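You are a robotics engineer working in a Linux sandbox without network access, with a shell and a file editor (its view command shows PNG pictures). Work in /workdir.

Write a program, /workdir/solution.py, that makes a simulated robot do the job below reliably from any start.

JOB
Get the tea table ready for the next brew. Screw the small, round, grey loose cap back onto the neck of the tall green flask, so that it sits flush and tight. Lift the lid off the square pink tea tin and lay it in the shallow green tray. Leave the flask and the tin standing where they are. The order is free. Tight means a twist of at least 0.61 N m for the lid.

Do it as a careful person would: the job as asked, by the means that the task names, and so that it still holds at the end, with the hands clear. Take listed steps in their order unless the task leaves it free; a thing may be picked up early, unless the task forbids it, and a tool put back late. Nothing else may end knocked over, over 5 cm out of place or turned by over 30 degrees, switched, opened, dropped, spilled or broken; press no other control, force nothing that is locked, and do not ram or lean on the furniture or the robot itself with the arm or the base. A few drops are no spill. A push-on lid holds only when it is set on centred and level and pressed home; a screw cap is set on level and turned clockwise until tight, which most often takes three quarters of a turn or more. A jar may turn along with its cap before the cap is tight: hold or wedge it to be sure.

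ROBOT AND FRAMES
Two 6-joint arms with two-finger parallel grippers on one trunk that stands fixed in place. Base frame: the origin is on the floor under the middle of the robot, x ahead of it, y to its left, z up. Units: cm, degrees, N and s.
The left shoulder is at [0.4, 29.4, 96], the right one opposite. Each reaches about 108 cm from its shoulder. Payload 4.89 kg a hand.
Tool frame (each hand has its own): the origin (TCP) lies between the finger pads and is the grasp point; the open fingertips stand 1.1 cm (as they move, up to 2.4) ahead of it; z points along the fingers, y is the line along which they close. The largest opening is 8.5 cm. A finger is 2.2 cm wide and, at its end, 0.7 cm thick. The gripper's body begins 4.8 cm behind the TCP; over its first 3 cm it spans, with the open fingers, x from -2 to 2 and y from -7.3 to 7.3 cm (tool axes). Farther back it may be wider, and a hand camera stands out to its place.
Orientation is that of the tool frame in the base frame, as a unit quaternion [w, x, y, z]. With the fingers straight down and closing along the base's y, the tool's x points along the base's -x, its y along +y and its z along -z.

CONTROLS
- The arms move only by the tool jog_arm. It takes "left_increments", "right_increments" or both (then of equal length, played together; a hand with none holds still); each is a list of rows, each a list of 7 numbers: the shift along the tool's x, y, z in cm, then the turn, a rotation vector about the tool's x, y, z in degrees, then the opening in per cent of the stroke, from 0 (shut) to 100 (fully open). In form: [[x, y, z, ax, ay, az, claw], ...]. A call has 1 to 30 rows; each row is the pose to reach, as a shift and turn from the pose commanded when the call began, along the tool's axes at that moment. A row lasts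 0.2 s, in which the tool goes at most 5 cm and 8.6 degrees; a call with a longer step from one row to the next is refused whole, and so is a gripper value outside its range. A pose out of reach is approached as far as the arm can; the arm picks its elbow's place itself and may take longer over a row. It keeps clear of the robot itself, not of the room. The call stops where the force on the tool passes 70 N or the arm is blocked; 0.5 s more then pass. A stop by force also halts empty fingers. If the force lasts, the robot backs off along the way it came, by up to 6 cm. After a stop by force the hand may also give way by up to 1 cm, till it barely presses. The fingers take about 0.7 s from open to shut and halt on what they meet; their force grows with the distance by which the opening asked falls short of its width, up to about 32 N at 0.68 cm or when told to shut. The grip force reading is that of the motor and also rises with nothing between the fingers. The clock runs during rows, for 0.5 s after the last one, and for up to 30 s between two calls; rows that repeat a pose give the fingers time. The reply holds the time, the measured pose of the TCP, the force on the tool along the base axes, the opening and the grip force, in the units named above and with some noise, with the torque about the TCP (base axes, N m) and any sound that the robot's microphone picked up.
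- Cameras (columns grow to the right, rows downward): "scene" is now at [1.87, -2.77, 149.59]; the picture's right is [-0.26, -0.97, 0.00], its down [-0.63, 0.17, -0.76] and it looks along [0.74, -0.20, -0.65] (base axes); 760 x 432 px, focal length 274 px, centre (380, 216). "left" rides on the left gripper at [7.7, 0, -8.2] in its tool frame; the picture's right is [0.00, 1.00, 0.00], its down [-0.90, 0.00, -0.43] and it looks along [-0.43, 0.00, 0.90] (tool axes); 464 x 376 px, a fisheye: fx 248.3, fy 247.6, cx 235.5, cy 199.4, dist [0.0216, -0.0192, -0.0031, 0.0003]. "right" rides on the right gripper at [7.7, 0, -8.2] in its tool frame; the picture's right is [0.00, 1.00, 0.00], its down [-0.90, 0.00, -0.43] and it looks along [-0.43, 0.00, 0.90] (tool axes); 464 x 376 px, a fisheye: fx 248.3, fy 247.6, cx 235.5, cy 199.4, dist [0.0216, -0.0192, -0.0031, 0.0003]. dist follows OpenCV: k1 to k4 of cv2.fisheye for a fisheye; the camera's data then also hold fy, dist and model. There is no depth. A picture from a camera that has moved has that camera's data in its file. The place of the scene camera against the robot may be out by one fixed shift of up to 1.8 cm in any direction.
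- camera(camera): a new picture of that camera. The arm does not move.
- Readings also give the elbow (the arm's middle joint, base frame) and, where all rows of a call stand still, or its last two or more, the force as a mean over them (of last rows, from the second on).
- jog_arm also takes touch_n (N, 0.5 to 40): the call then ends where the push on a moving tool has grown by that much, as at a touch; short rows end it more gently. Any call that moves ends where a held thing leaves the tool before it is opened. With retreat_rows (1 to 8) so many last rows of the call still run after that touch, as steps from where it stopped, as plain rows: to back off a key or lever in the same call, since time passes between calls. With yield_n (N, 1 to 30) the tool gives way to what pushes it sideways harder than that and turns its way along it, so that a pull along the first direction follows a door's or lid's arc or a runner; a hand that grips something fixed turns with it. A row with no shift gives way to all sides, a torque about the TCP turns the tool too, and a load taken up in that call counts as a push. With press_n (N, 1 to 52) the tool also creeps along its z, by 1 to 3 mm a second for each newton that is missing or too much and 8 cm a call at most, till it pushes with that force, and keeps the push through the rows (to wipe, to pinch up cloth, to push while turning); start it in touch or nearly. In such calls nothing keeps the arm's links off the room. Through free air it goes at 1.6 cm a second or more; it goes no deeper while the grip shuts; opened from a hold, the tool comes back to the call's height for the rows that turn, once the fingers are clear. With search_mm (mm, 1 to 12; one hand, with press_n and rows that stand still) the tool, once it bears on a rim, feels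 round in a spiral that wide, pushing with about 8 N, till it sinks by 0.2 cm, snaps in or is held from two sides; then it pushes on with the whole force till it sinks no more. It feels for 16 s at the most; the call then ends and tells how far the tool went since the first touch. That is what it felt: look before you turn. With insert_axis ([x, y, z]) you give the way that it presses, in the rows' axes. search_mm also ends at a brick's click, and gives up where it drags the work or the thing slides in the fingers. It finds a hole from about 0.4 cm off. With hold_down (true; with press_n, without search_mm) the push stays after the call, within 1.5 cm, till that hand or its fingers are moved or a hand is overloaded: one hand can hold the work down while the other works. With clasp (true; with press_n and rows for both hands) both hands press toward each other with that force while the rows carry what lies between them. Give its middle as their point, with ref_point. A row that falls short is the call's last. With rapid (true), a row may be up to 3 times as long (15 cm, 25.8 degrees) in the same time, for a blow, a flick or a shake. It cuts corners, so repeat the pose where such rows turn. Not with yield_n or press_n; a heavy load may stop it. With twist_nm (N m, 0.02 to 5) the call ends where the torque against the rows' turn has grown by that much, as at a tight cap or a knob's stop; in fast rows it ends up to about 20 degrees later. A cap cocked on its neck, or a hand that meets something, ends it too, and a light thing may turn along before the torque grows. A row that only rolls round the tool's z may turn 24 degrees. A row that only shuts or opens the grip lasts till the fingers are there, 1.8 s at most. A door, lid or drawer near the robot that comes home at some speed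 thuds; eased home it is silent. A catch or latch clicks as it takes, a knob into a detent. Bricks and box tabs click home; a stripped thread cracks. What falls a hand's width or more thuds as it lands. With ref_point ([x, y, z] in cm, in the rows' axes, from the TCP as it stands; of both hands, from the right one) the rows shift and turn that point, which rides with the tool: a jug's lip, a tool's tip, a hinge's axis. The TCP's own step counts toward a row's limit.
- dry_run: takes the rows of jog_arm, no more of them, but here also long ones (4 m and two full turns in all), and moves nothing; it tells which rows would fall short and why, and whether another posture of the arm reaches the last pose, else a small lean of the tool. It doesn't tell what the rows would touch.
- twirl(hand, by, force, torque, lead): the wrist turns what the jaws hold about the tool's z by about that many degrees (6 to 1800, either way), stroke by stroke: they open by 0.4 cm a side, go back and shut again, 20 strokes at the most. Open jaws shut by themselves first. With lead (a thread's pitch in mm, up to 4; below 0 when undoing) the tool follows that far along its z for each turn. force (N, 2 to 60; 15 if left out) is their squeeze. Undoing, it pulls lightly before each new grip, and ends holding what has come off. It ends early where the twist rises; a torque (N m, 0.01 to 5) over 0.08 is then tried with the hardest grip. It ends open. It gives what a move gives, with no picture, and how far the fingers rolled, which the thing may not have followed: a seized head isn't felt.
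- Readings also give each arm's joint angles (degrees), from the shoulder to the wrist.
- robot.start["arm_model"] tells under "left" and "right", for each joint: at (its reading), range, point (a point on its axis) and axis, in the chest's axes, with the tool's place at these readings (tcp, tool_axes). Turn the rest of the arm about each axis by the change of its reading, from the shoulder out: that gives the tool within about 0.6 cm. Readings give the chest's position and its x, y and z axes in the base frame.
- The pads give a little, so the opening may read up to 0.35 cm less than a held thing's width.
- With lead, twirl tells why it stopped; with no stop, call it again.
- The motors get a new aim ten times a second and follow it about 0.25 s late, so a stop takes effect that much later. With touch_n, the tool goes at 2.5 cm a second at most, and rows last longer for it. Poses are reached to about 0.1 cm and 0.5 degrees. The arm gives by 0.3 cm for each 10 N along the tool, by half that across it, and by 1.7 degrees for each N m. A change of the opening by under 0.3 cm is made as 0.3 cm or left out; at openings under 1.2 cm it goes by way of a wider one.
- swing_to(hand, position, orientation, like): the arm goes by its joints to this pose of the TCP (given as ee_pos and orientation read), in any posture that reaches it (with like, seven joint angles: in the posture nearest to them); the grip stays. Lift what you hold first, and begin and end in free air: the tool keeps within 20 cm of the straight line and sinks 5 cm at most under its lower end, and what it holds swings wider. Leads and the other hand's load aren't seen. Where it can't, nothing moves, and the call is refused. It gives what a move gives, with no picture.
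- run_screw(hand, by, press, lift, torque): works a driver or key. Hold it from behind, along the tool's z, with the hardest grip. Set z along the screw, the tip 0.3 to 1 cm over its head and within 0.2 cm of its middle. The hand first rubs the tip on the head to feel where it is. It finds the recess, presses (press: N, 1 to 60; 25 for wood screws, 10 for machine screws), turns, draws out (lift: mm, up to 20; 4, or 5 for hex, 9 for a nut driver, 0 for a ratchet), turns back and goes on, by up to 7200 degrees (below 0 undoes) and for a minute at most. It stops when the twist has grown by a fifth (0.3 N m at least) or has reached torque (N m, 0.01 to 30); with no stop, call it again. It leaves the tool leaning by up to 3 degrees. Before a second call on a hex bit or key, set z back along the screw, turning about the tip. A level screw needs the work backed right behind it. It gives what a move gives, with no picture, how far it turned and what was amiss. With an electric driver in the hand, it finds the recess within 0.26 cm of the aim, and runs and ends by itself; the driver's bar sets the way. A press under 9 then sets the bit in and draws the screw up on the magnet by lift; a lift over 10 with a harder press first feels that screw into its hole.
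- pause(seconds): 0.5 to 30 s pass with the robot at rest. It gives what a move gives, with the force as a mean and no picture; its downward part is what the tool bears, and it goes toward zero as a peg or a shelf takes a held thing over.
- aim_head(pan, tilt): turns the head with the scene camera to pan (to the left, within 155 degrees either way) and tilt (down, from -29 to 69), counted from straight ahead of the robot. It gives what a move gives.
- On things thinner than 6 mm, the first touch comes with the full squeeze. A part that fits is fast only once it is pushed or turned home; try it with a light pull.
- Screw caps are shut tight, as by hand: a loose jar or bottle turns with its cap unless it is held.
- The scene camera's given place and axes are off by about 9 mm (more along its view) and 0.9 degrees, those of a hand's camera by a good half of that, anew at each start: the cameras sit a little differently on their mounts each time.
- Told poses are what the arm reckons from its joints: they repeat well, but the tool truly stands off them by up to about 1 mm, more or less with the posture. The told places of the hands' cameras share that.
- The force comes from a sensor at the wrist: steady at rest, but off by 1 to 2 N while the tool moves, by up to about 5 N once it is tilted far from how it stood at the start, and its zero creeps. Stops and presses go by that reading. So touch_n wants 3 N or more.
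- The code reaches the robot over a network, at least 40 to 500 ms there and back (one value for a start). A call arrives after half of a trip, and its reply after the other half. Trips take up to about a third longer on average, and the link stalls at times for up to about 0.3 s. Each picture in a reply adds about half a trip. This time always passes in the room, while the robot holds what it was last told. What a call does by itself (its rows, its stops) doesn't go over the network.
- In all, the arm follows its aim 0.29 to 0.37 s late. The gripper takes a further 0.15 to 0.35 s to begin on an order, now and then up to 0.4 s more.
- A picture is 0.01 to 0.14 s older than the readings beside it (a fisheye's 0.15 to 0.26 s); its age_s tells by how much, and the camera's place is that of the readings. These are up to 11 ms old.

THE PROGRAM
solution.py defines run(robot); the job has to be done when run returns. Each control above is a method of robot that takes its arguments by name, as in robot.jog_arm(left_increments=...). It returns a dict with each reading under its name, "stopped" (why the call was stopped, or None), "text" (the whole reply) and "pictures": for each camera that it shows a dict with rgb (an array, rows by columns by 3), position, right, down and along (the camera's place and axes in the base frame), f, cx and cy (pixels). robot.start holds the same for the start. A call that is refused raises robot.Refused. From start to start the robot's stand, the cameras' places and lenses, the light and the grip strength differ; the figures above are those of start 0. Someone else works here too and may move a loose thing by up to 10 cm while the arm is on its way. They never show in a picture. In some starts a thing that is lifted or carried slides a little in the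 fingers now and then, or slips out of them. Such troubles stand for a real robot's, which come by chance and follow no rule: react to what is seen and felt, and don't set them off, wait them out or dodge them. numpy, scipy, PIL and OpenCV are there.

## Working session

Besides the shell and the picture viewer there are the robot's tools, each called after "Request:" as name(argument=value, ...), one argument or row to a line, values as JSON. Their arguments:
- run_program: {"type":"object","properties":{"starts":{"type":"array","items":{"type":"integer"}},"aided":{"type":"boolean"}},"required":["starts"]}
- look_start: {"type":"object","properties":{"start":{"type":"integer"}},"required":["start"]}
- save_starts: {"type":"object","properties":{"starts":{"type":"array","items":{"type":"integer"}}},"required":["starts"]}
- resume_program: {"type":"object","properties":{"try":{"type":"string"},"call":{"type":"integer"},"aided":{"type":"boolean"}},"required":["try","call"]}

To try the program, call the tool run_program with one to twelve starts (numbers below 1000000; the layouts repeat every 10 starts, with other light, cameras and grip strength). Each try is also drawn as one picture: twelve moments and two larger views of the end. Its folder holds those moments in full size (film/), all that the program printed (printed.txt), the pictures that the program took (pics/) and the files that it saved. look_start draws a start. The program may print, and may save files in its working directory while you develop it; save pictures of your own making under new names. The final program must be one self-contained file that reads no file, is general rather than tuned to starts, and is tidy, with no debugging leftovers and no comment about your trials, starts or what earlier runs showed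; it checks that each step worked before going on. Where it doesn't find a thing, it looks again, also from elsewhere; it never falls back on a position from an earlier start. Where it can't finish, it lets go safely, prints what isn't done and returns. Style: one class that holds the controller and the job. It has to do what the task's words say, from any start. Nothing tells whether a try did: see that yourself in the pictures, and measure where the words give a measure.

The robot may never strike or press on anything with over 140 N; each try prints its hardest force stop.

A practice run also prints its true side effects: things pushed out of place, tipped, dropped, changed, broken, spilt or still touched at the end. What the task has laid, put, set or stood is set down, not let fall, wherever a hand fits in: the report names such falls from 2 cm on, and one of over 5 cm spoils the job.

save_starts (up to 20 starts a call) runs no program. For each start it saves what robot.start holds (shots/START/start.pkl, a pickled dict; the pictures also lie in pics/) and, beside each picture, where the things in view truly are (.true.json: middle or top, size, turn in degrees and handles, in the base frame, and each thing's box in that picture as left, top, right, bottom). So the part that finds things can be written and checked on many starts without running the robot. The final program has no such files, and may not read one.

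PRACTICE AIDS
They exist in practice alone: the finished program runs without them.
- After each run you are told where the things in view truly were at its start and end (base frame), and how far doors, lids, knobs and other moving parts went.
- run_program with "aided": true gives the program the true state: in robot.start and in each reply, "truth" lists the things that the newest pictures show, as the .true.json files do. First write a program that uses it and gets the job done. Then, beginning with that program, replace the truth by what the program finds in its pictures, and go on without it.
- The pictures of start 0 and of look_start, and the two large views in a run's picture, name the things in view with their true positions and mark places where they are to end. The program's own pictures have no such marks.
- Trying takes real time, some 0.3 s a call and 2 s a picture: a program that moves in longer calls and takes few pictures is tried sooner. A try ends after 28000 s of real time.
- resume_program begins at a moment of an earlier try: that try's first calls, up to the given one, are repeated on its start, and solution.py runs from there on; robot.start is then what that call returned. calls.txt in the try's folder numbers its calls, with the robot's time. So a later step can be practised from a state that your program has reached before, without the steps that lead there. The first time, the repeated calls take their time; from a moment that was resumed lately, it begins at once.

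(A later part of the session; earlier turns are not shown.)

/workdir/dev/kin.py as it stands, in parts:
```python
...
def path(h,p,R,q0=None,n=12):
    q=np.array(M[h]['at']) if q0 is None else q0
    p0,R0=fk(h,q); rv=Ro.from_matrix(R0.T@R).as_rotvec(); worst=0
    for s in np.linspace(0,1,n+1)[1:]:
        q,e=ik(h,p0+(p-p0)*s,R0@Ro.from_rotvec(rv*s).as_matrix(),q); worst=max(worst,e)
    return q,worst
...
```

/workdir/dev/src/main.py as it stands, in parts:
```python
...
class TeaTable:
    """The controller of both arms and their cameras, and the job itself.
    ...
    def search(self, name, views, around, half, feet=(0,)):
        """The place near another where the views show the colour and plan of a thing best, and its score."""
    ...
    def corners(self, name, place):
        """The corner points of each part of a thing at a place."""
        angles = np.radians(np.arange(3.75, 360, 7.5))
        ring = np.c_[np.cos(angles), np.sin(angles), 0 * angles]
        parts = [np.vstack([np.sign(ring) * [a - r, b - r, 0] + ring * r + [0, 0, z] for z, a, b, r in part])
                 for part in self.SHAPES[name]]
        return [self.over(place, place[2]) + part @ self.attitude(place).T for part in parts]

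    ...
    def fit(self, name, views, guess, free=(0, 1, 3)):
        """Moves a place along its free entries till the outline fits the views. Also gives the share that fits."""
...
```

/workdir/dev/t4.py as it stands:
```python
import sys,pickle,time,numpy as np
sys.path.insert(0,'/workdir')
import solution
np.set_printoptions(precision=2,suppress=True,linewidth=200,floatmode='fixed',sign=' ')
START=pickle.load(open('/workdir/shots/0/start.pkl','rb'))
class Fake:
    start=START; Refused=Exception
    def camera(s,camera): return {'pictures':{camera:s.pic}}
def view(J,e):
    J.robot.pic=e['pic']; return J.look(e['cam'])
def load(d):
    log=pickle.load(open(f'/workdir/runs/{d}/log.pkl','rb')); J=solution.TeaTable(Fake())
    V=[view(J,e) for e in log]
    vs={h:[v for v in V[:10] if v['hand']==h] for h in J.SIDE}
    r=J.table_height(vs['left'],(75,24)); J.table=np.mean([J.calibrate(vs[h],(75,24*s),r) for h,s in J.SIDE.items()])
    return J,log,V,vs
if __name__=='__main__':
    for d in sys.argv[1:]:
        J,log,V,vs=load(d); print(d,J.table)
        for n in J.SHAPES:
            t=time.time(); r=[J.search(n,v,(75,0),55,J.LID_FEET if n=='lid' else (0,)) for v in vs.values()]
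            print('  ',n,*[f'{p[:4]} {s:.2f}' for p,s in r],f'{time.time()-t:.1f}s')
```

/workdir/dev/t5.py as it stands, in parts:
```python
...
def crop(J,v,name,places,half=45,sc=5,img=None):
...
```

Request:
run_program(
  starts=[0,1,2,3,4,5,6,7,8,9,10,11],
  aided=true,
)

```text
start 0: the program ran to its end; ended at 106 s after 64 calls; force stops 0; side effects: none; picture: runs/021_start0/film.png
truly, at the start (base frame, cm): tea flask middle [75.0, -15.0, 92.9], turned 0.0 degrees; tea tin middle [77.0, 5.0, 85.6], turned 0.0 degrees
truly, at the end (base frame, cm): tea flask middle [75.0, -15.0, 92.9], turned 0.0 degrees; tea tin middle [77.0, 5.2, 85.6], turned -1.0 degrees; lid middle [73.1, 15.2, 83.2], turned -90.0 degrees; kit tray middle [73.0, 22.0, 81.5], turned 0.0 degrees; mug middle [101.0, 23.0, 84.7], turned -60.0 degrees; mug middle [103.0, 10.0, 84.7], turned -20.0 degrees; mug middle [100.0, -3.0, 84.7], turned 20.0 degrees; kettle switch middle [78.3, 51.3, 83.8], turned to 0.0 degrees (shut 0.0, open 14.0); tea drawer middle [72.0, 44.5, 66.8], slid to 0.0 (shut 0.0, open 31.2); first aid drawer middle [72.0, -14.5, 66.8], slid to 0.0 (shut 0.0, open 31.2); kettle middle [88.0, 53.7, 91.4], turned -90.0 degrees; lid middle [80.0, -30.0, 80.9], turned 0.0 degrees; kettle lid middle [88.1, 56.5, 101.5], turned to -0.0 degrees (shut 0.0, open 82.0)
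truly, parts that move: kettle lid turns from 0 (shut) to 82 (open) degrees: -0 at the start, -0 to -0 on the way, -0 at the end; kettle switch turns from 0 (shut) to 14 (open) degrees: 0 at the start, 0 to 0 on the way, 0 at the end; first aid drawer slides from 0 (shut) to 312 (open) mm: 0 at the start, 0 to 0 on the way, 0 at the end; tea drawer slides from 0 (shut) to 312 (open) mm: 0 at the start, 0 to 0 on the way, 0 at the end
0 [73.1, 15.2, 83.2] -90.0 37

start 1: the program ran to its end; ended at 130 s after 64 calls; force stops 0; side effects: none; picture: runs/021_start1/film.png
truly, at the start (base frame, cm): tea flask middle [70.0, -10.0, 92.9], turned 0.0 degrees; tea tin middle [72.0, 10.0, 85.6], turned 0.0 degrees; lid middle [72.0, 10.0, 90.7], turned 0.0 degrees; kit tray middle [68.0, 27.0, 81.5], turned 0.0 degrees
truly, at the end (base frame, cm): tea flask middle [70.0, -10.0, 92.9], turned 0.0 degrees; tea tin middle [72.0, 9.9, 85.6], turned 0.0 degrees; lid middle [67.4, 23.6, 83.2], turned -73.0 degrees; kit tray middle [68.0, 27.0, 81.5], turned 0.0 degrees; mug middle [96.0, 28.0, 84.7], turned -60.0 degrees; mug middle [98.0, 15.0, 84.7], turned -20.0 degrees; kettle switch middle [73.3, 56.3, 83.8], turned to 0.0 degrees (shut 0.0, open 14.0); mug middle [95.0, 2.0, 84.7], turned 20.0 degrees; tea drawer middle [67.0, 49.5, 66.8], slid to 0.0 (shut 0.0, open 31.2); lid middle [75.0, -25.0, 80.9], turned 0.0 degrees; kettle middle [83.0, 58.7, 91.4], turned -90.0 degrees; first aid drawer middle [67.0, -9.5, 66.8], slid to 0.0 (shut 0.0, open 31.2); kettle base middle [83.0, 61.8, 81.1], turned -90.0 degrees
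truly, parts that move: kettle lid turns from 0 (shut) to 82 (open) degrees: -0 at the start, -0 to -0 on the way, -0 at the end; kettle switch turns from 0 (shut) to 14 (open) degrees: 0 at the start, 0 to 0 on the way, 0 at the end; first aid drawer slides from 0 (shut) to 312 (open) mm: 0 at the start, 0 to 0 on the way, 0 at the end; tea drawer slides from 0 (shut) to 312 (open) mm: 0 at the start, 0 to 0 on the way, 0 at the end
1 [67.4, 23.6, 83.2] -73.0 26

start 2: the program ran to its end; ended at 114 s after 64 calls; force stops 0; side effects: none; picture: runs/021_start2/film.png
truly, at the start (base frame, cm): tea flask middle [75.0, -10.0, 92.9], turned 0.0 degrees; tea tin middle [77.0, 10.0, 85.6], turned 0.0 degrees
truly, at the end (base frame, cm): tea flask middle [75.0, -10.0, 92.9], turned 0.0 degrees; tea tin middle [77.0, 10.1, 85.6], turned 0.0 degrees; lid middle [79.9, 21.6, 82.8], turned -75.0 degrees; kit tray middle [73.0, 27.0, 81.5], turned 0.0 degrees; mug middle [101.0, 28.0, 84.7], turned -60.0 degrees; mug middle [103.0, 15.0, 84.7], turned -20.0 degrees; mug middle [100.0, 2.0, 84.7], turned 20.0 degrees; kettle switch middle [78.3, 56.3, 83.8], turned to 0.0 degrees (shut 0.0, open 14.0); kettle middle [88.0, 58.7, 91.4], turned -90.0 degrees; tea drawer middle [72.0, 49.5, 66.8], slid to 0.0 (shut 0.0, open 31.2); kettle lid middle [88.1, 61.5, 101.5], turned to -0.0 degrees (shut 0.0, open 82.0); first aid drawer middle [72.0, -9.5, 66.8], slid to 0.0 (shut 0.0, open 31.2); lid middle [80.0, -25.0, 80.9], turned 0.0 degrees; kettle base middle [88.0, 61.8, 81.1], turned -90.0 degrees
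truly, parts that move: kettle lid turns from 0 (shut) to 82 (open) degrees: -0 at the start, -0 to -0 on the way, -0 at the end; kettle switch turns from 0 (shut) to 14 (open) degrees: 0 at the start, 0 to 0 on the way, 0 at the end; first aid drawer slides from 0 (shut) to 312 (open) mm: 0 at the start, 0 to 0 on the way, 0 at the end; tea drawer slides from 0 (shut) to 312 (open) mm: 0 at the start, 0 to 0 on the way, 0 at the end
2 [79.9, 21.6, 82.8] -75.0 26

start 3: the program ran to its end; ended at 118 s after 64 calls; force stops 0; side effects: none; picture: runs/021_start3/film.png
truly, at the start (base frame, cm): tea flask middle [75.0, -15.0, 92.9], turned 0.0 degrees; tea tin middle [77.0, 5.0, 85.6], turned 0.0 degrees
truly, at the end (base frame, cm): tea flask middle [75.0, -15.0, 92.9], turned 0.0 degrees; tea tin middle [77.0, 5.2, 85.6], turned -1.0 degrees; lid middle [65.9, 16.6, 82.7], turned -45.0 degrees; kit tray middle [73.0, 22.0, 81.5], turned 0.0 degrees; mug middle [101.0, 23.0, 84.7], turned -60.0 degrees; mug middle [103.0, 10.0, 84.7], turned -20.0 degrees; kettle switch middle [78.3, 51.3, 83.8], turned to 0.0 degrees (shut 0.0, open 14.0); tea drawer middle [72.0, 44.5, 66.8], slid to 0.0 (shut 0.0, open 31.2); mug middle [100.0, -3.0, 84.7], turned 20.0 degrees; first aid drawer middle [72.0, -14.5, 66.8], slid to 0.0 (shut 0.0, open 31.2); lid middle [80.0, -30.0, 80.9], turned 0.0 degrees; kettle middle [88.0, 53.7, 91.4], turned -90.0 degrees
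truly, parts that move: kettle lid turns from 0 (shut) to 82 (open) degrees: -0 at the start, -0 to -0 on the way, -0 at the end; kettle switch turns from 0 (shut) to 14 (open) degrees: 0 at the start, 0 to 0 on the way, 0 at the end; first aid drawer slides from 0 (shut) to 312 (open) mm: 0 at the start, 0 to 0 on the way, 0 at the end; tea drawer slides from 0 (shut) to 312 (open) mm: 0 at the start, 0 to 0 on the way, 0 at the end
3 [65.9, 16.6, 82.7] -45.0 26

start 4: the program ran to its end; ended at 130 s after 64 calls; force stops 0; side effects: none; picture: runs/021_start4/film.png
truly, at the start (base frame, cm): tea flask middle [70.0, -10.0, 92.9], turned 0.0 degrees; tea tin middle [72.0, 10.0, 85.6], turned 0.0 degrees
truly, at the end (base frame, cm): tea flask middle [70.0, -10.0, 92.9], turned 0.0 degrees; tea tin middle [72.0, 10.0, 85.6], turned 0.0 degrees; lid middle [69.8, 26.9, 81.3], turned -90.0 degrees; kit tray middle [68.0, 27.0, 81.5], turned 0.0 degrees; mug middle [96.0, 28.0, 84.7], turned -60.0 degrees; mug middle [98.0, 15.0, 84.7], turned -20.0 degrees; kettle switch middle [73.3, 56.3, 83.8], turned to 0.0 degrees (shut 0.0, open 14.0); tea drawer middle [67.0, 49.5, 66.8], slid to 0.0 (shut 0.0, open 31.2); kettle middle [83.0, 58.7, 91.4], turned -90.0 degrees; mug middle [95.0, 2.0, 84.7], turned 20.0 degrees; lid middle [75.0, -25.0, 80.9], turned 0.0 degrees; kettle base middle [83.0, 61.8, 81.1], turned -90.0 degrees
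truly, parts that move: kettle lid turns from 0 (shut) to 82 (open) degrees: -0 at the start, -0 to -0 on the way, -0 at the end; kettle switch turns from 0 (shut) to 14 (open) degrees: 0 at the start, 0 to 0 on the way, 0 at the end; first aid drawer slides from 0 (shut) to 312 (open) mm: 0 at the start, 0 to 0 on the way, 0 at the end; tea drawer slides from 0 (shut) to 312 (open) mm: 0 at the start, 0 to 0 on the way, 0 at the end
4 [69.8, 26.9, 81.3] -90.0 0

start 5: the program ran to its end; ended at 120 s after 64 calls; force stops 0; side effects: none; picture: runs/021_start5/film.png
truly, at the start (base frame, cm): tea flask middle [75.0, -10.0, 92.9], turned 0.0 degrees; tea tin middle [77.0, 10.0, 85.6], turned 0.0 degrees; lid middle [77.0, 10.0, 90.7], turned 0.0 degrees
truly, at the end (base frame, cm): tea flask middle [75.0, -10.0, 92.9], turned 0.0 degrees; tea tin middle [77.0, 10.0, 85.6], turned 0.0 degrees; lid middle [62.8, 26.6, 83.0], turned -90.0 degrees; kit tray middle [73.0, 27.0, 81.5], turned 0.0 degrees; kettle switch middle [78.3, 56.3, 83.8], turned to 0.0 degrees (shut 0.0, open 14.0); tea drawer middle [72.0, 49.5, 66.8], slid to 0.0 (shut 0.0, open 31.2); mug middle [101.0, 28.0, 84.7], turned -60.0 degrees; kettle middle [88.0, 58.7, 91.4], turned -90.0 degrees; mug middle [103.0, 15.0, 84.7], turned -20.0 degrees; lid middle [80.0, -25.0, 80.9], turned 0.0 degrees; kettle lid middle [88.1, 61.5, 101.5], turned to -0.0 degrees (shut 0.0, open 82.0); mug middle [100.0, 2.0, 84.7], turned 20.0 degrees
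truly, parts that move: kettle lid turns from 0 (shut) to 82 (open) degrees: -0 at the start, -0 to -0 on the way, -0 at the end; kettle switch turns from 0 (shut) to 14 (open) degrees: 0 at the start, 0 to 0 on the way, 0 at the end; first aid drawer slides from 0 (shut) to 312 (open) mm: 0 at the start, 0 to 0 on the way, 0 at the end; tea drawer slides from 0 (shut) to 312 (open) mm: 0 at the start, 0 to 0 on the way, 0 at the end
5 [62.8, 26.6, 83.0] -90.0 33

start 6: the program ran to its end; ended at 107 s after 64 calls; force stops 0; side effects: none; picture: runs/021_start6/film.png
truly, at the start (base frame, cm): tea flask middle [75.0, -15.0, 92.9], turned 0.0 degrees; tea tin middle [77.0, 5.0, 85.6], turned 0.0 degrees
truly, at the end (base frame, cm): tea flask middle [75.0, -15.0, 92.9], turned 0.0 degrees; tea tin middle [77.0, 5.1, 85.6], turned 0.0 degrees; lid middle [75.6, 14.4, 82.8], turned -90.0 degrees; kit tray middle [73.0, 22.0, 81.5], turned 0.0 degrees; mug middle [103.0, 10.0, 84.7], turned -20.0 degrees; mug middle [101.0, 23.0, 84.7], turned -60.0 degrees; mug middle [100.0, -3.0, 84.7], turned 20.0 degrees; kettle switch middle [78.3, 51.3, 83.8], turned to 0.0 degrees (shut 0.0, open 14.0); first aid drawer middle [72.0, -14.5, 66.8], slid to 0.0 (shut 0.0, open 31.2); tea drawer middle [72.0, 44.5, 66.8], slid to 0.0 (shut 0.0, open 31.2); kettle middle [88.0, 53.7, 91.4], turned -90.0 degrees; lid middle [80.0, -30.0, 80.9], turned 0.0 degrees; kettle lid middle [88.1, 56.5, 101.5], turned to -0.0 degrees (shut 0.0, open 82.0)
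truly, parts that move: kettle lid turns from 0 (shut) to 82 (open) degrees: -0 at the start, -0 to -0 on the way, -0 at the end; kettle switch turns from 0 (shut) to 14 (open) degrees: 0 at the start, 0 to 0 on the way, 0 at the end; first aid drawer slides from 0 (shut) to 312 (open) mm: 0 at the start, 0 to 0 on the way, 0 at the end; tea drawer slides from 0 (shut) to 312 (open) mm: 0 at the start, 0 to 0 on the way, 0 at the end
6 [75.6, 14.4, 82.8] -90.0 30

start 7: the program ran to its end; ended at 118 s after 64 calls; force stops 0; side effects: none; picture: runs/021_start7/film.png
truly, at the start (base frame, cm): tea flask middle [70.0, -10.0, 92.9], turned 0.0 degrees; tea tin middle [72.0, 10.0, 85.6], turned 0.0 degrees; lid middle [75.0, -25.0, 80.9], turned 0.0 degrees
truly, at the end (base frame, cm): tea flask middle [70.0, -10.0, 92.9], turned 0.0 degrees; tea tin middle [72.0, 10.2, 85.6], turned 0.0 degrees; lid middle [54.9, 15.1, 80.9], turned -20.0 degrees; kit tray middle [68.0, 27.0, 81.5], turned 0.0 degrees; first aid drawer middle [67.0, -9.5, 66.8], slid to 0.0 (shut 0.0, open 31.2); lid middle [75.0, -25.0, 80.9], turned 0.0 degrees; mug middle [95.0, 2.0, 84.7], turned 20.0 degrees; mug middle [98.0, 15.0, 84.7], turned -20.0 degrees; mug middle [96.0, 28.0, 84.7], turned -60.0 degrees
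truly, parts that move: kettle lid turns from 0 (shut) to 82 (open) degrees: -0 at the start, -0 to -0 on the way, -0 at the end; kettle switch turns from 0 (shut) to 14 (open) degrees: 0 at the start, 0 to 0 on the way, 0 at the end; first aid drawer slides from 0 (shut) to 312 (open) mm: 0 at the start, 0 to 0 on the way, 0 at the end; tea drawer slides from 0 (shut) to 312 (open) mm: 0 at the start, 0 to 0 on the way, 0 at the end
7 [54.9, 15.1, 80.9] -20.0 0

start 8: the program ran to its end; ended at 97 s after 64 calls; force stops 0; side effects: none; picture: runs/021_start8/film.png
truly, at the start (base frame, cm): tea flask middle [75.0, -10.0, 92.9], turned 0.0 degrees; tea tin middle [77.0, 10.0, 85.6], turned 0.0 degrees; lid middle [77.0, 10.0, 90.7], turned 0.0 degrees
truly, at the end (base frame, cm): tea flask middle [75.0, -10.0, 92.9], turned 0.0 degrees; tea tin middle [77.0, 10.0, 85.6], turned 0.0 degrees; lid middle [76.7, 9.9, 92.2], turned -20.0 degrees; kit tray middle [73.0, 27.0, 81.5], turned 0.0 degrees; mug middle [100.0, 2.0, 84.7], turned 20.0 degrees; mug middle [103.0, 15.0, 84.7], turned -20.0 degrees; mug middle [101.0, 28.0, 84.7], turned -60.0 degrees; first aid drawer middle [72.0, -9.5, 66.8], slid to 0.0 (shut 0.0, open 31.2); lid middle [80.0, -25.0, 80.9], turned 0.0 degrees
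truly, parts that move: kettle lid turns from 0 (shut) to 82 (open) degrees: -0 at the start, -0 to -0 on the way, -0 at the end; kettle switch turns from 0 (shut) to 14 (open) degrees: 0 at the start, 0 to 0 on the way, 0 at the end; first aid drawer slides from 0 (shut) to 312 (open) mm: 0 at the start, 0 to 0 on the way, 0 at the end; tea drawer slides from 0 (shut) to 312 (open) mm: 0 at the start, 0 to 0 on the way, 0 at the end
8 [76.7, 9.9, 92.2] -20.0 0

start 9: the program ran to its end; ended at 112 s after 64 calls; force stops 0; side effects: none; picture: runs/021_start9/film.png
truly, at the start (base frame, cm): tea flask middle [75.0, -15.0, 92.9], turned 0.0 degrees; tea tin middle [77.0, 5.0, 85.6], turned 0.0 degrees
truly, at the end (base frame, cm): tea flask middle [75.0, -15.0, 92.9], turned 0.0 degrees; tea tin middle [77.0, 5.1, 85.6], turned 0.0 degrees; lid middle [80.0, 23.1, 83.9], turned -60.0 degrees; kit tray middle [73.0, 22.0, 81.5], turned 0.0 degrees; mug middle [101.0, 23.0, 84.7], turned -60.0 degrees; mug middle [103.0, 10.0, 84.7], turned -20.0 degrees; kettle switch middle [78.3, 51.3, 83.8], turned to 0.0 degrees (shut 0.0, open 14.0); kettle middle [88.0, 53.7, 91.4], turned -90.0 degrees; mug middle [100.0, -3.0, 84.7], turned 20.0 degrees; tea drawer middle [72.0, 44.5, 66.8], slid to 0.0 (shut 0.0, open 31.2); kettle lid middle [88.1, 56.5, 101.5], turned to -0.0 degrees (shut 0.0, open 82.0); kettle base middle [88.0, 56.8, 81.1], turned -90.0 degrees; lid middle [80.0, -30.0, 80.9], turned 0.0 degrees
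truly, parts that move: kettle lid turns from 0 (shut) to 82 (open) degrees: -0 at the start, -0 to -0 on the way, -0 at the end; kettle switch turns from 0 (shut) to 14 (open) degrees: 0 at the start, 0 to 0 on the way, 0 at the end; first aid drawer slides from 0 (shut) to 312 (open) mm: 0 at the start, 0 to 0 on the way, 0 at the end; tea drawer slides from 0 (shut) to 312 (open) mm: 0 at the start, 0 to 0 on the way, 0 at the end
9 [80.0, 23.1, 83.9] -60.0 7

start 10: the program ran to its end; ended at 109 s after 64 calls; force stops 0; side effects: none; picture: runs/021_start10/film.png
truly, at the start (base frame, cm): tea flask middle [75.0, -15.0, 92.9], turned 0.0 degrees; tea tin middle [77.0, 5.0, 85.6], turned 0.0 degrees
truly, at the end (base frame, cm): tea flask middle [75.0, -15.0, 92.9], turned 0.0 degrees; tea tin middle [77.0, 5.2, 85.6], turned 0.0 degrees; lid middle [69.9, 25.7, 83.3], turned -98.0 degrees; kit tray middle [73.0, 22.0, 81.5], turned 0.0 degrees; kettle switch middle [78.3, 51.3, 83.8], turned to 0.0 degrees (shut 0.0, open 14.0); mug middle [101.0, 23.0, 84.7], turned -60.0 degrees; tea drawer middle [72.0, 44.5, 66.8], slid to 0.0 (shut 0.0, open 31.2); kettle middle [88.0, 53.7, 91.4], turned -90.0 degrees; kettle lid middle [88.1, 56.5, 101.5], turned to -0.0 degrees (shut 0.0, open 82.0); mug middle [103.0, 10.0, 84.7], turned -20.0 degrees; kettle base middle [88.0, 56.8, 81.1], turned -90.0 degrees; mug middle [100.0, -3.0, 84.7], turned 20.0 degrees; lid middle [80.0, -30.0, 80.9], turned 0.0 degrees
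truly, parts that move: kettle lid turns from 0 (shut) to 82 (open) degrees: -0 at the start, -0 to -0 on the way, -0 at the end; kettle switch turns from 0 (shut) to 14 (open) degrees: 0 at the start, 0 to 0 on the way, 0 at the end; first aid drawer slides from 0 (shut) to 312 (open) mm: 0 at the start, 0 to 0 on the way, 0 at the end; tea drawer slides from 0 (shut) to 312 (open) mm: 0 at the start, 0 to 0 on the way, 0 at the end
10 [69.9, 25.7, 83.3] -98.0 29

start 11: the program ran to its end; ended at 115 s after 64 calls; force stops 0; side effects: none; picture: runs/021_start11/film.png
truly, at the start (base frame, cm): tea flask middle [70.0, -10.0, 92.9], turned 0.0 degrees; tea tin middle [72.0, 10.0, 85.6], turned 0.0 degrees; lid middle [72.0, 10.0, 90.7], turned 0.0 degrees
truly, at the end (base frame, cm): tea flask middle [70.0, -10.0, 92.9], turned 0.0 degrees; tea tin middle [71.1, 4.9, 85.6], turned -2.0 degrees; lid middle [68.2, 20.4, 83.3], turned -90.0 degrees; kit tray middle [68.0, 27.0, 81.5], turned 0.0 degrees; mug middle [96.0, 28.0, 84.7], turned -60.0 degrees; mug middle [98.0, 15.0, 84.7], turned -20.0 degrees; mug middle [95.0, 2.0, 84.7], turned 20.0 degrees; kettle switch middle [73.3, 56.3, 83.8], turned to 0.0 degrees (shut 0.0, open 14.0); lid middle [75.0, -25.0, 80.9], turned 0.0 degrees; tea drawer middle [67.0, 49.5, 66.8], slid to 0.0 (shut 0.0, open 31.2); first aid drawer middle [67.0, -9.5, 66.8], slid to 0.0 (shut 0.0, open 31.2); kettle middle [83.0, 58.7, 91.4], turned -90.0 degrees
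truly, parts that move: kettle lid turns from 0 (shut) to 82 (open) degrees: -0 at the start, -0 to -0 on the way, -0 at the end; kettle switch turns from 0 (shut) to 14 (open) degrees: 0 at the start, 0 to 0 on the way, 0 at the end; first aid drawer slides from 0 (shut) to 312 (open) mm: 0 at the start, 0 to 0 on the way, 0 at the end; tea drawer slides from 0 (shut) to 312 (open) mm: 0 at the start, 0 to 0 on the way, 0 at the end
11 [68.2, 20.4, 83.3] -90.0 39
```

```bash
cd /workdir && grep -vE "survey|search" runs/021_start11/trace.txt | sed -E "s/move<go<//; s/<experiment//; s/ T\[[^]]*\]//; s/; the commanded.*//; s/the force on the tool changed by as much as was asked/TOUCH/" | cut -c1-150 | tail -52
```

```text
18 t24.4 fly<hover<open_tin   L [71.92, 9.95, 113.02] F[0.9, 0.2, -1.1] w8.51 g0.1 j15.5
19 tNone look<hover<open_tin camera {'camera': 'left'}
     fit ['tin'] [[72.13, 9.91, 0.0, -0.19, 0.0, 0.0], 0.92]
20 t26.0 fly<descend<open_tin   L [72.16, 9.95, 112.94] F[-0.1, 0.1, -0.3] w8.51 g0.1 j15.0
21 t27.9 descend<open_tin   L [72.23, 9.85, 95.48] F[0.2, 0.0, 0.5] w8.51 g0.1 j14.9
22 tNone look<confirm<open_tin camera {'camera': 'left'}
     fit ['tin'] [[72.05, 9.91, 0.0, -0.69, 0.0, 0.0], 0.99]
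23 t29.5 take_lid<open_tin   L [72.04, 9.85, 93.69] F[0.3, -0.1, 0.3] w8.51 g0.0 j15.1
24 t30.7 take_lid<open_tin   L [72.04, 9.97, 93.3] F[-0.5, -0.1, 0.2] w8.51 g0.1 j14.5
25 t34.0 take_lid<open_tin  {'touch_n': 4} L [72.03, 9.88, 90.33] F[-0.1, 0.4, 0.2] w8.51 g0.0 j15.0
26 t36.1 grip<take_lid<open_tin   L [72.05, 9.92, 90.36] F[-0.2, 0.8, -0.1] w8.12 g31.9 j15.0
27 t38.1 enter<pull_lid<open_tin   R [52.15, -22.02, 102.03] F[1.6, 3.6, 2.7] w8.51 g0.1 j7.9
28 t41.1 enter<pull_lid<open_tin   R [50.33, 10.22, 97.59] F[2.0, 3.2, 2.4] w8.51 g0.1 j35.9
29 t43.1 enter<pull_lid<open_tin   R [61.25, 10.06, 85.67] F[1.7, 3.2, 2.3] w8.51 g0.0 j28.0
30 t47.6 enter<pull_lid<open_tin  {'touch_n': 6} R [70.24, 9.96, 85.63] F[1.3, 3.1, 2.1] w8.51 g0.0 j24.1
31 t50.0 grip<pull_lid<open_tin   R [70.23, 9.91, 85.65] F[0.9, 2.0, 2.8] w7.37 g31.6 j24.1
32 t52.4 carry<pull_lid<open_tin   L [72.07, 9.84, 91.83] F[-0.4, -0.2, -0.4] w8.12 g32.0 j15.0 | heard: pop
33 t54.0 carry<pull_lid<open_tin   L [72.03, 9.85, 94.35] F[0.0, 0.2, -0.8] w8.12 g31.8 j15.1
34 t55.6 grip<release<withdraw<pull_lid<open_tin   R [70.29, 9.93, 85.64] F[1.5, 3.0, 2.6] w8.51 g0.2 j24.1
35 t57.2 withdraw<pull_lid<open_tin   R [61.23, 10.09, 85.72] F[1.9, 2.9, 2.4] w8.51 g0.1 j27.9
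36 t59.1 withdraw<pull_lid<open_tin   R [50.34, 10.16, 97.58] F[1.5, 3.0, 2.3] w8.51 g0.1 j35.7
37 t62.1 withdraw<pull_lid<open_tin   R [52.04, -21.96, 102.05] F[1.8, 3.2, 2.7] w8.51 g0.1 j8.1
38 t64.1 withdraw<pull_lid<open_tin   R [51.9, -22.03, 117.95] F[0.8, 1.4, 1.1] w8.51 g0.1 j9.4
39 t65.9 fly<park   R [51.92, -24.02, 113.0] F[0.1, 0.4, 0.4] w8.51 g0.1 j5.7
40 t69.5 experiment   L [68.05, 21.53, 94.92] F[0.0, -0.3, -0.4] w8.12 g31.0 j-83.7
41 t74.9 experiment  {'touch_n': 3} L [68.1, 21.51, 84.2] F[1.1, 0.7, 0.8] w8.12 g32.1 j-83.6 | stopped in row 24 (left hand): TOUCH
42 t76.1 lift   L [68.08, 21.51, 85.2] F[0.4, 0.9, -0.2] w8.12 g31.5 j-83.6
43 t77.6 grip<release   L [68.07, 21.5, 85.21] F[0.1, 0.5, -0.1] w8.51 g0.2 j-83.6
44 t78.8 lift<withdraw   L [68.02, 21.52, 88.23] F[-0.1, 0.1, -0.4] w8.51 g0.1 j-83.6
45 t81.4 fly<withdraw   L [67.91, 21.48, 112.95] F[1.0, 0.5, 0.4] w8.51 g0.1 j-83.6
46 t85.0 fly   L [68.03, 21.46, 112.96] F[0.3, 0.5, -1.2] w8.51 g0.0 j6.2
47 tNone experiment camera {'camera': 'left'}
      TRUE ('tea tin', (7.4, 7.4, 11.3)) (72.1, 10.0, 85.6, 0.0, 0)
      TRUE ('lid', (8.2, 8.2, 1.8)) (68.2, 20.4, 83.3, -90.0, 39)
48 t88.8 fly<descend<near   L [68.2, 25.35, 112.96] F[0.5, 0.6, -0.8] w8.51 g0.0 j-86.9
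49 t91.0 descend<near   L [68.16, 25.44, 93.45] F[-0.3, 0.3, 0.6] w8.51 g0.0 j-86.9
50 tNone look<near camera {'camera': 'left'}
51 t94.9 near   L [63.23, 20.5, 93.46] F[0.1, 0.0, -0.3] w8.51 g0.0 j8.0
52 tNone look<near camera {'camera': 'left'}
53 t98.8 near   L [68.17, 15.33, 93.44] F[0.0, 0.2, -0.2] w8.51 g0.0 j101.6
54 tNone look<near camera {'camera': 'left'}
      TRUE ('tea tin', (7.4, 7.4, 11.3)) (71.1, 4.9, 85.6, -2.0, 0)
55 t101.9 near   L [72.54, 17.95, 93.49] F[-0.7, 0.2, -0.6] w8.51 g0.0 j159.1
56 tNone look<near camera {'camera': 'left'}
57 t103.6 near   L [68.18, 20.42, 93.51] F[0.8, 0.8, -0.6] w8.51 g0.1 j157.5
58 tNone look<near camera {'camera': 'left'}
59 t106.7 near   L [68.19, 20.34, 93.52] F[0.2, -0.2, -0.2] w8.51 g0.0 j97.5
60 tNone look<near camera {'camera': 'left'}
61 t110.6 near   L [68.21, 20.46, 93.46] F[0.6, -0.2, -0.5] w8.51 g0.0 j7.3
62 tNone look<near camera {'camera': 'left'}
63 t114.5 near   L [68.2, 20.36, 93.46] F[0.5, 0.4, -0.9] w8.51 g0.0 j-82.6
64 tNone look<near camera {'camera': 'left'}
```

```bash
cd /workdir/dev && cat > t6.py <<'EOF'
from t5 import *
import os
def data():
    if os.path.exists('lids.pkl'): return pickle.load(open('lids.pkl','rb'))
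    D=[]
    for k in range(12):
        J,log,V,vs=load(f'021_start{k}')
        W=[v for e,v in zip(log,V) if 'near' in e['stack']]
        t=[t for t in log[-1]['truth'] if t['name']=='lid' and t['size'][0]>7][0]
        D.append(dict(k=k,W=W,t=t,table=J.table,mount=J.mount))
    pickle.dump(D,open('lids.pkl','wb')); return D
def job(d):
    J=solution.TeaTable(Fake()); J.table=d['table']; J.mount=d['mount']; return J
if __name__=='__main__':
    D=data(); rows=[]
    for d in [D[i] for i in (0,2,4,8)]:
        J=job(d); g,sc=J.search('lid',d['W'][:4],d['t']['centre'],14,J.LID_FEET); p,sh=J.fit('lid',d['W'][:4],g,range(6))
        rows.append(np.hstack([crop(J,v,'lid',[p],half=80,sc=2) for v in d['W'][:4]]))
    cv2.imwrite('/workdir/m.png',np.vstack(rows))
    for d in D:
        J=job(d); o=f"{d['k']:2d} tilt {d['t']['tilt']:3d} "
        for W in (d['W'][:4],d['W'][4:],d['W']):
            g,sc=J.search('lid',W,d['t']['centre'],14,J.LID_FEET); p,sh=J.fit('lid',W,g,range(6))
            c=J.corners('lid',p)[0].mean(0)-d['t']['centre']
            o+=f"| {sc:.2f} {sh:.2f} {c} t{np.hypot(p[4],p[5])-d['t']['tilt']:5.1f} y{(p[3]-d['t']['yaw']+45)%90-45:5.1f} "
        print(o)
EOF
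python t6.py
```

```text
 0 tilt  37 | 0.72 0.84 [-0.02  0.19 -0.24] t  0.0 y -0.6 | 0.87 0.85 [-0.04  0.20 -0.22] t  0.4 y -0.2 | 0.79 0.84 [-0.03  0.20 -0.24] t  0.2 y -0.4 
 1 tilt  26 | 0.87 0.92 [ 0.06 -0.13 -0.05] t -0.0 y -1.2 | 0.92 0.95 [ 0.06 -0.12 -0.03] t  0.7 y -1.0 | 0.89 0.94 [ 0.06 -0.13 -0.04] t  0.2 y -1.0 
 2 tilt  26 | 0.79 0.94 [-0.13 -0.05 -0.08] t -0.3 y  2.2 | 0.87 0.95 [-0.14 -0.07 -0.03] t -0.4 y  2.5 | 0.83 0.94 [-0.14 -0.06 -0.06] t -0.4 y  2.3 
 3 tilt  26 | 0.77 0.89 [ 0.05  0.10  0.01] t  0.3 y -1.2 | 0.89 0.86 [ 0.06  0.10  0.07] t  0.0 y -1.1 | 0.83 0.88 [ 0.05  0.10  0.03] t  0.2 y -1.1 
 4 tilt   0 | 0.99 0.73 [-0.04 -0.14 -0.01] t  0.2 y  0.1 | 0.95 0.72 [-0.04 -0.17  0.07] t  0.2 y  0.1 | 0.97 0.75 [-0.03 -0.15  0.02] t  0.3 y -0.1 
 5 tilt  33 | 0.73 0.88 [ 0.16 -0.17 -0.14] t -0.5 y  0.3 | 0.77 0.87 [ 0.18 -0.18 -0.06] t -0.3 y  0.5 | 0.75 0.87 [ 0.17 -0.18 -0.11] t -0.5 y  0.4 
 6 tilt  30 | 0.72 0.78 [-0.17 -0.00  0.25] t -0.4 y -0.6 | 0.85 0.80 [-0.10  0.01  0.31] t -1.5 y -0.0 | 0.78 0.78 [-0.13  0.00  0.26] t -0.7 y -0.4 
 7 tilt   0 | 0.88 0.88 [ 0.01  0.11 -0.10] t  1.2 y -0.5 | 0.89 0.96 [-0.00  0.09  0.11] t  1.3 y  0.0 | 0.88 0.90 [ 0.01  0.10 -0.04] t  1.0 y -0.5 
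 8 tilt   0 | 0.80 0.88 [-0.09 -0.11  0.11] t  0.6 y  0.1 | 0.87 0.79 [-0.11 -0.12  0.13] t  0.4 y  0.1 | 0.84 0.83 [-0.10 -0.11  0.10] t  0.2 y  0.0 
 9 tilt   7 | 0.84 0.90 [ 0.03 -0.01 -0.09] t -1.1 y -0.4 | 0.90 0.88 [ 0.04  0.00  0.07] t -0.9 y -0.4 | 0.87 0.88 [ 0.05 -0.01 -0.05] t -1.4 y -0.3 
10 tilt  29 | 0.82 0.84 [-0.03  0.10 -0.01] t  0.5 y -0.3 | 0.87 0.84 [ 0.00  0.11 -0.02] t  1.1 y  0.7 | 0.85 0.84 [-0.01  0.10 -0.01] t  0.7 y  0.2 
11 tilt  39 | 0.72 0.88 [ 0.00 -0.08 -0.13] t  0.0 y -0.3 | 0.88 0.86 [-0.02 -0.08 -0.11] t  0.1 y -0.2 | 0.80 0.86 [-0.01 -0.08 -0.13] t  0.1 y -0.3 
```

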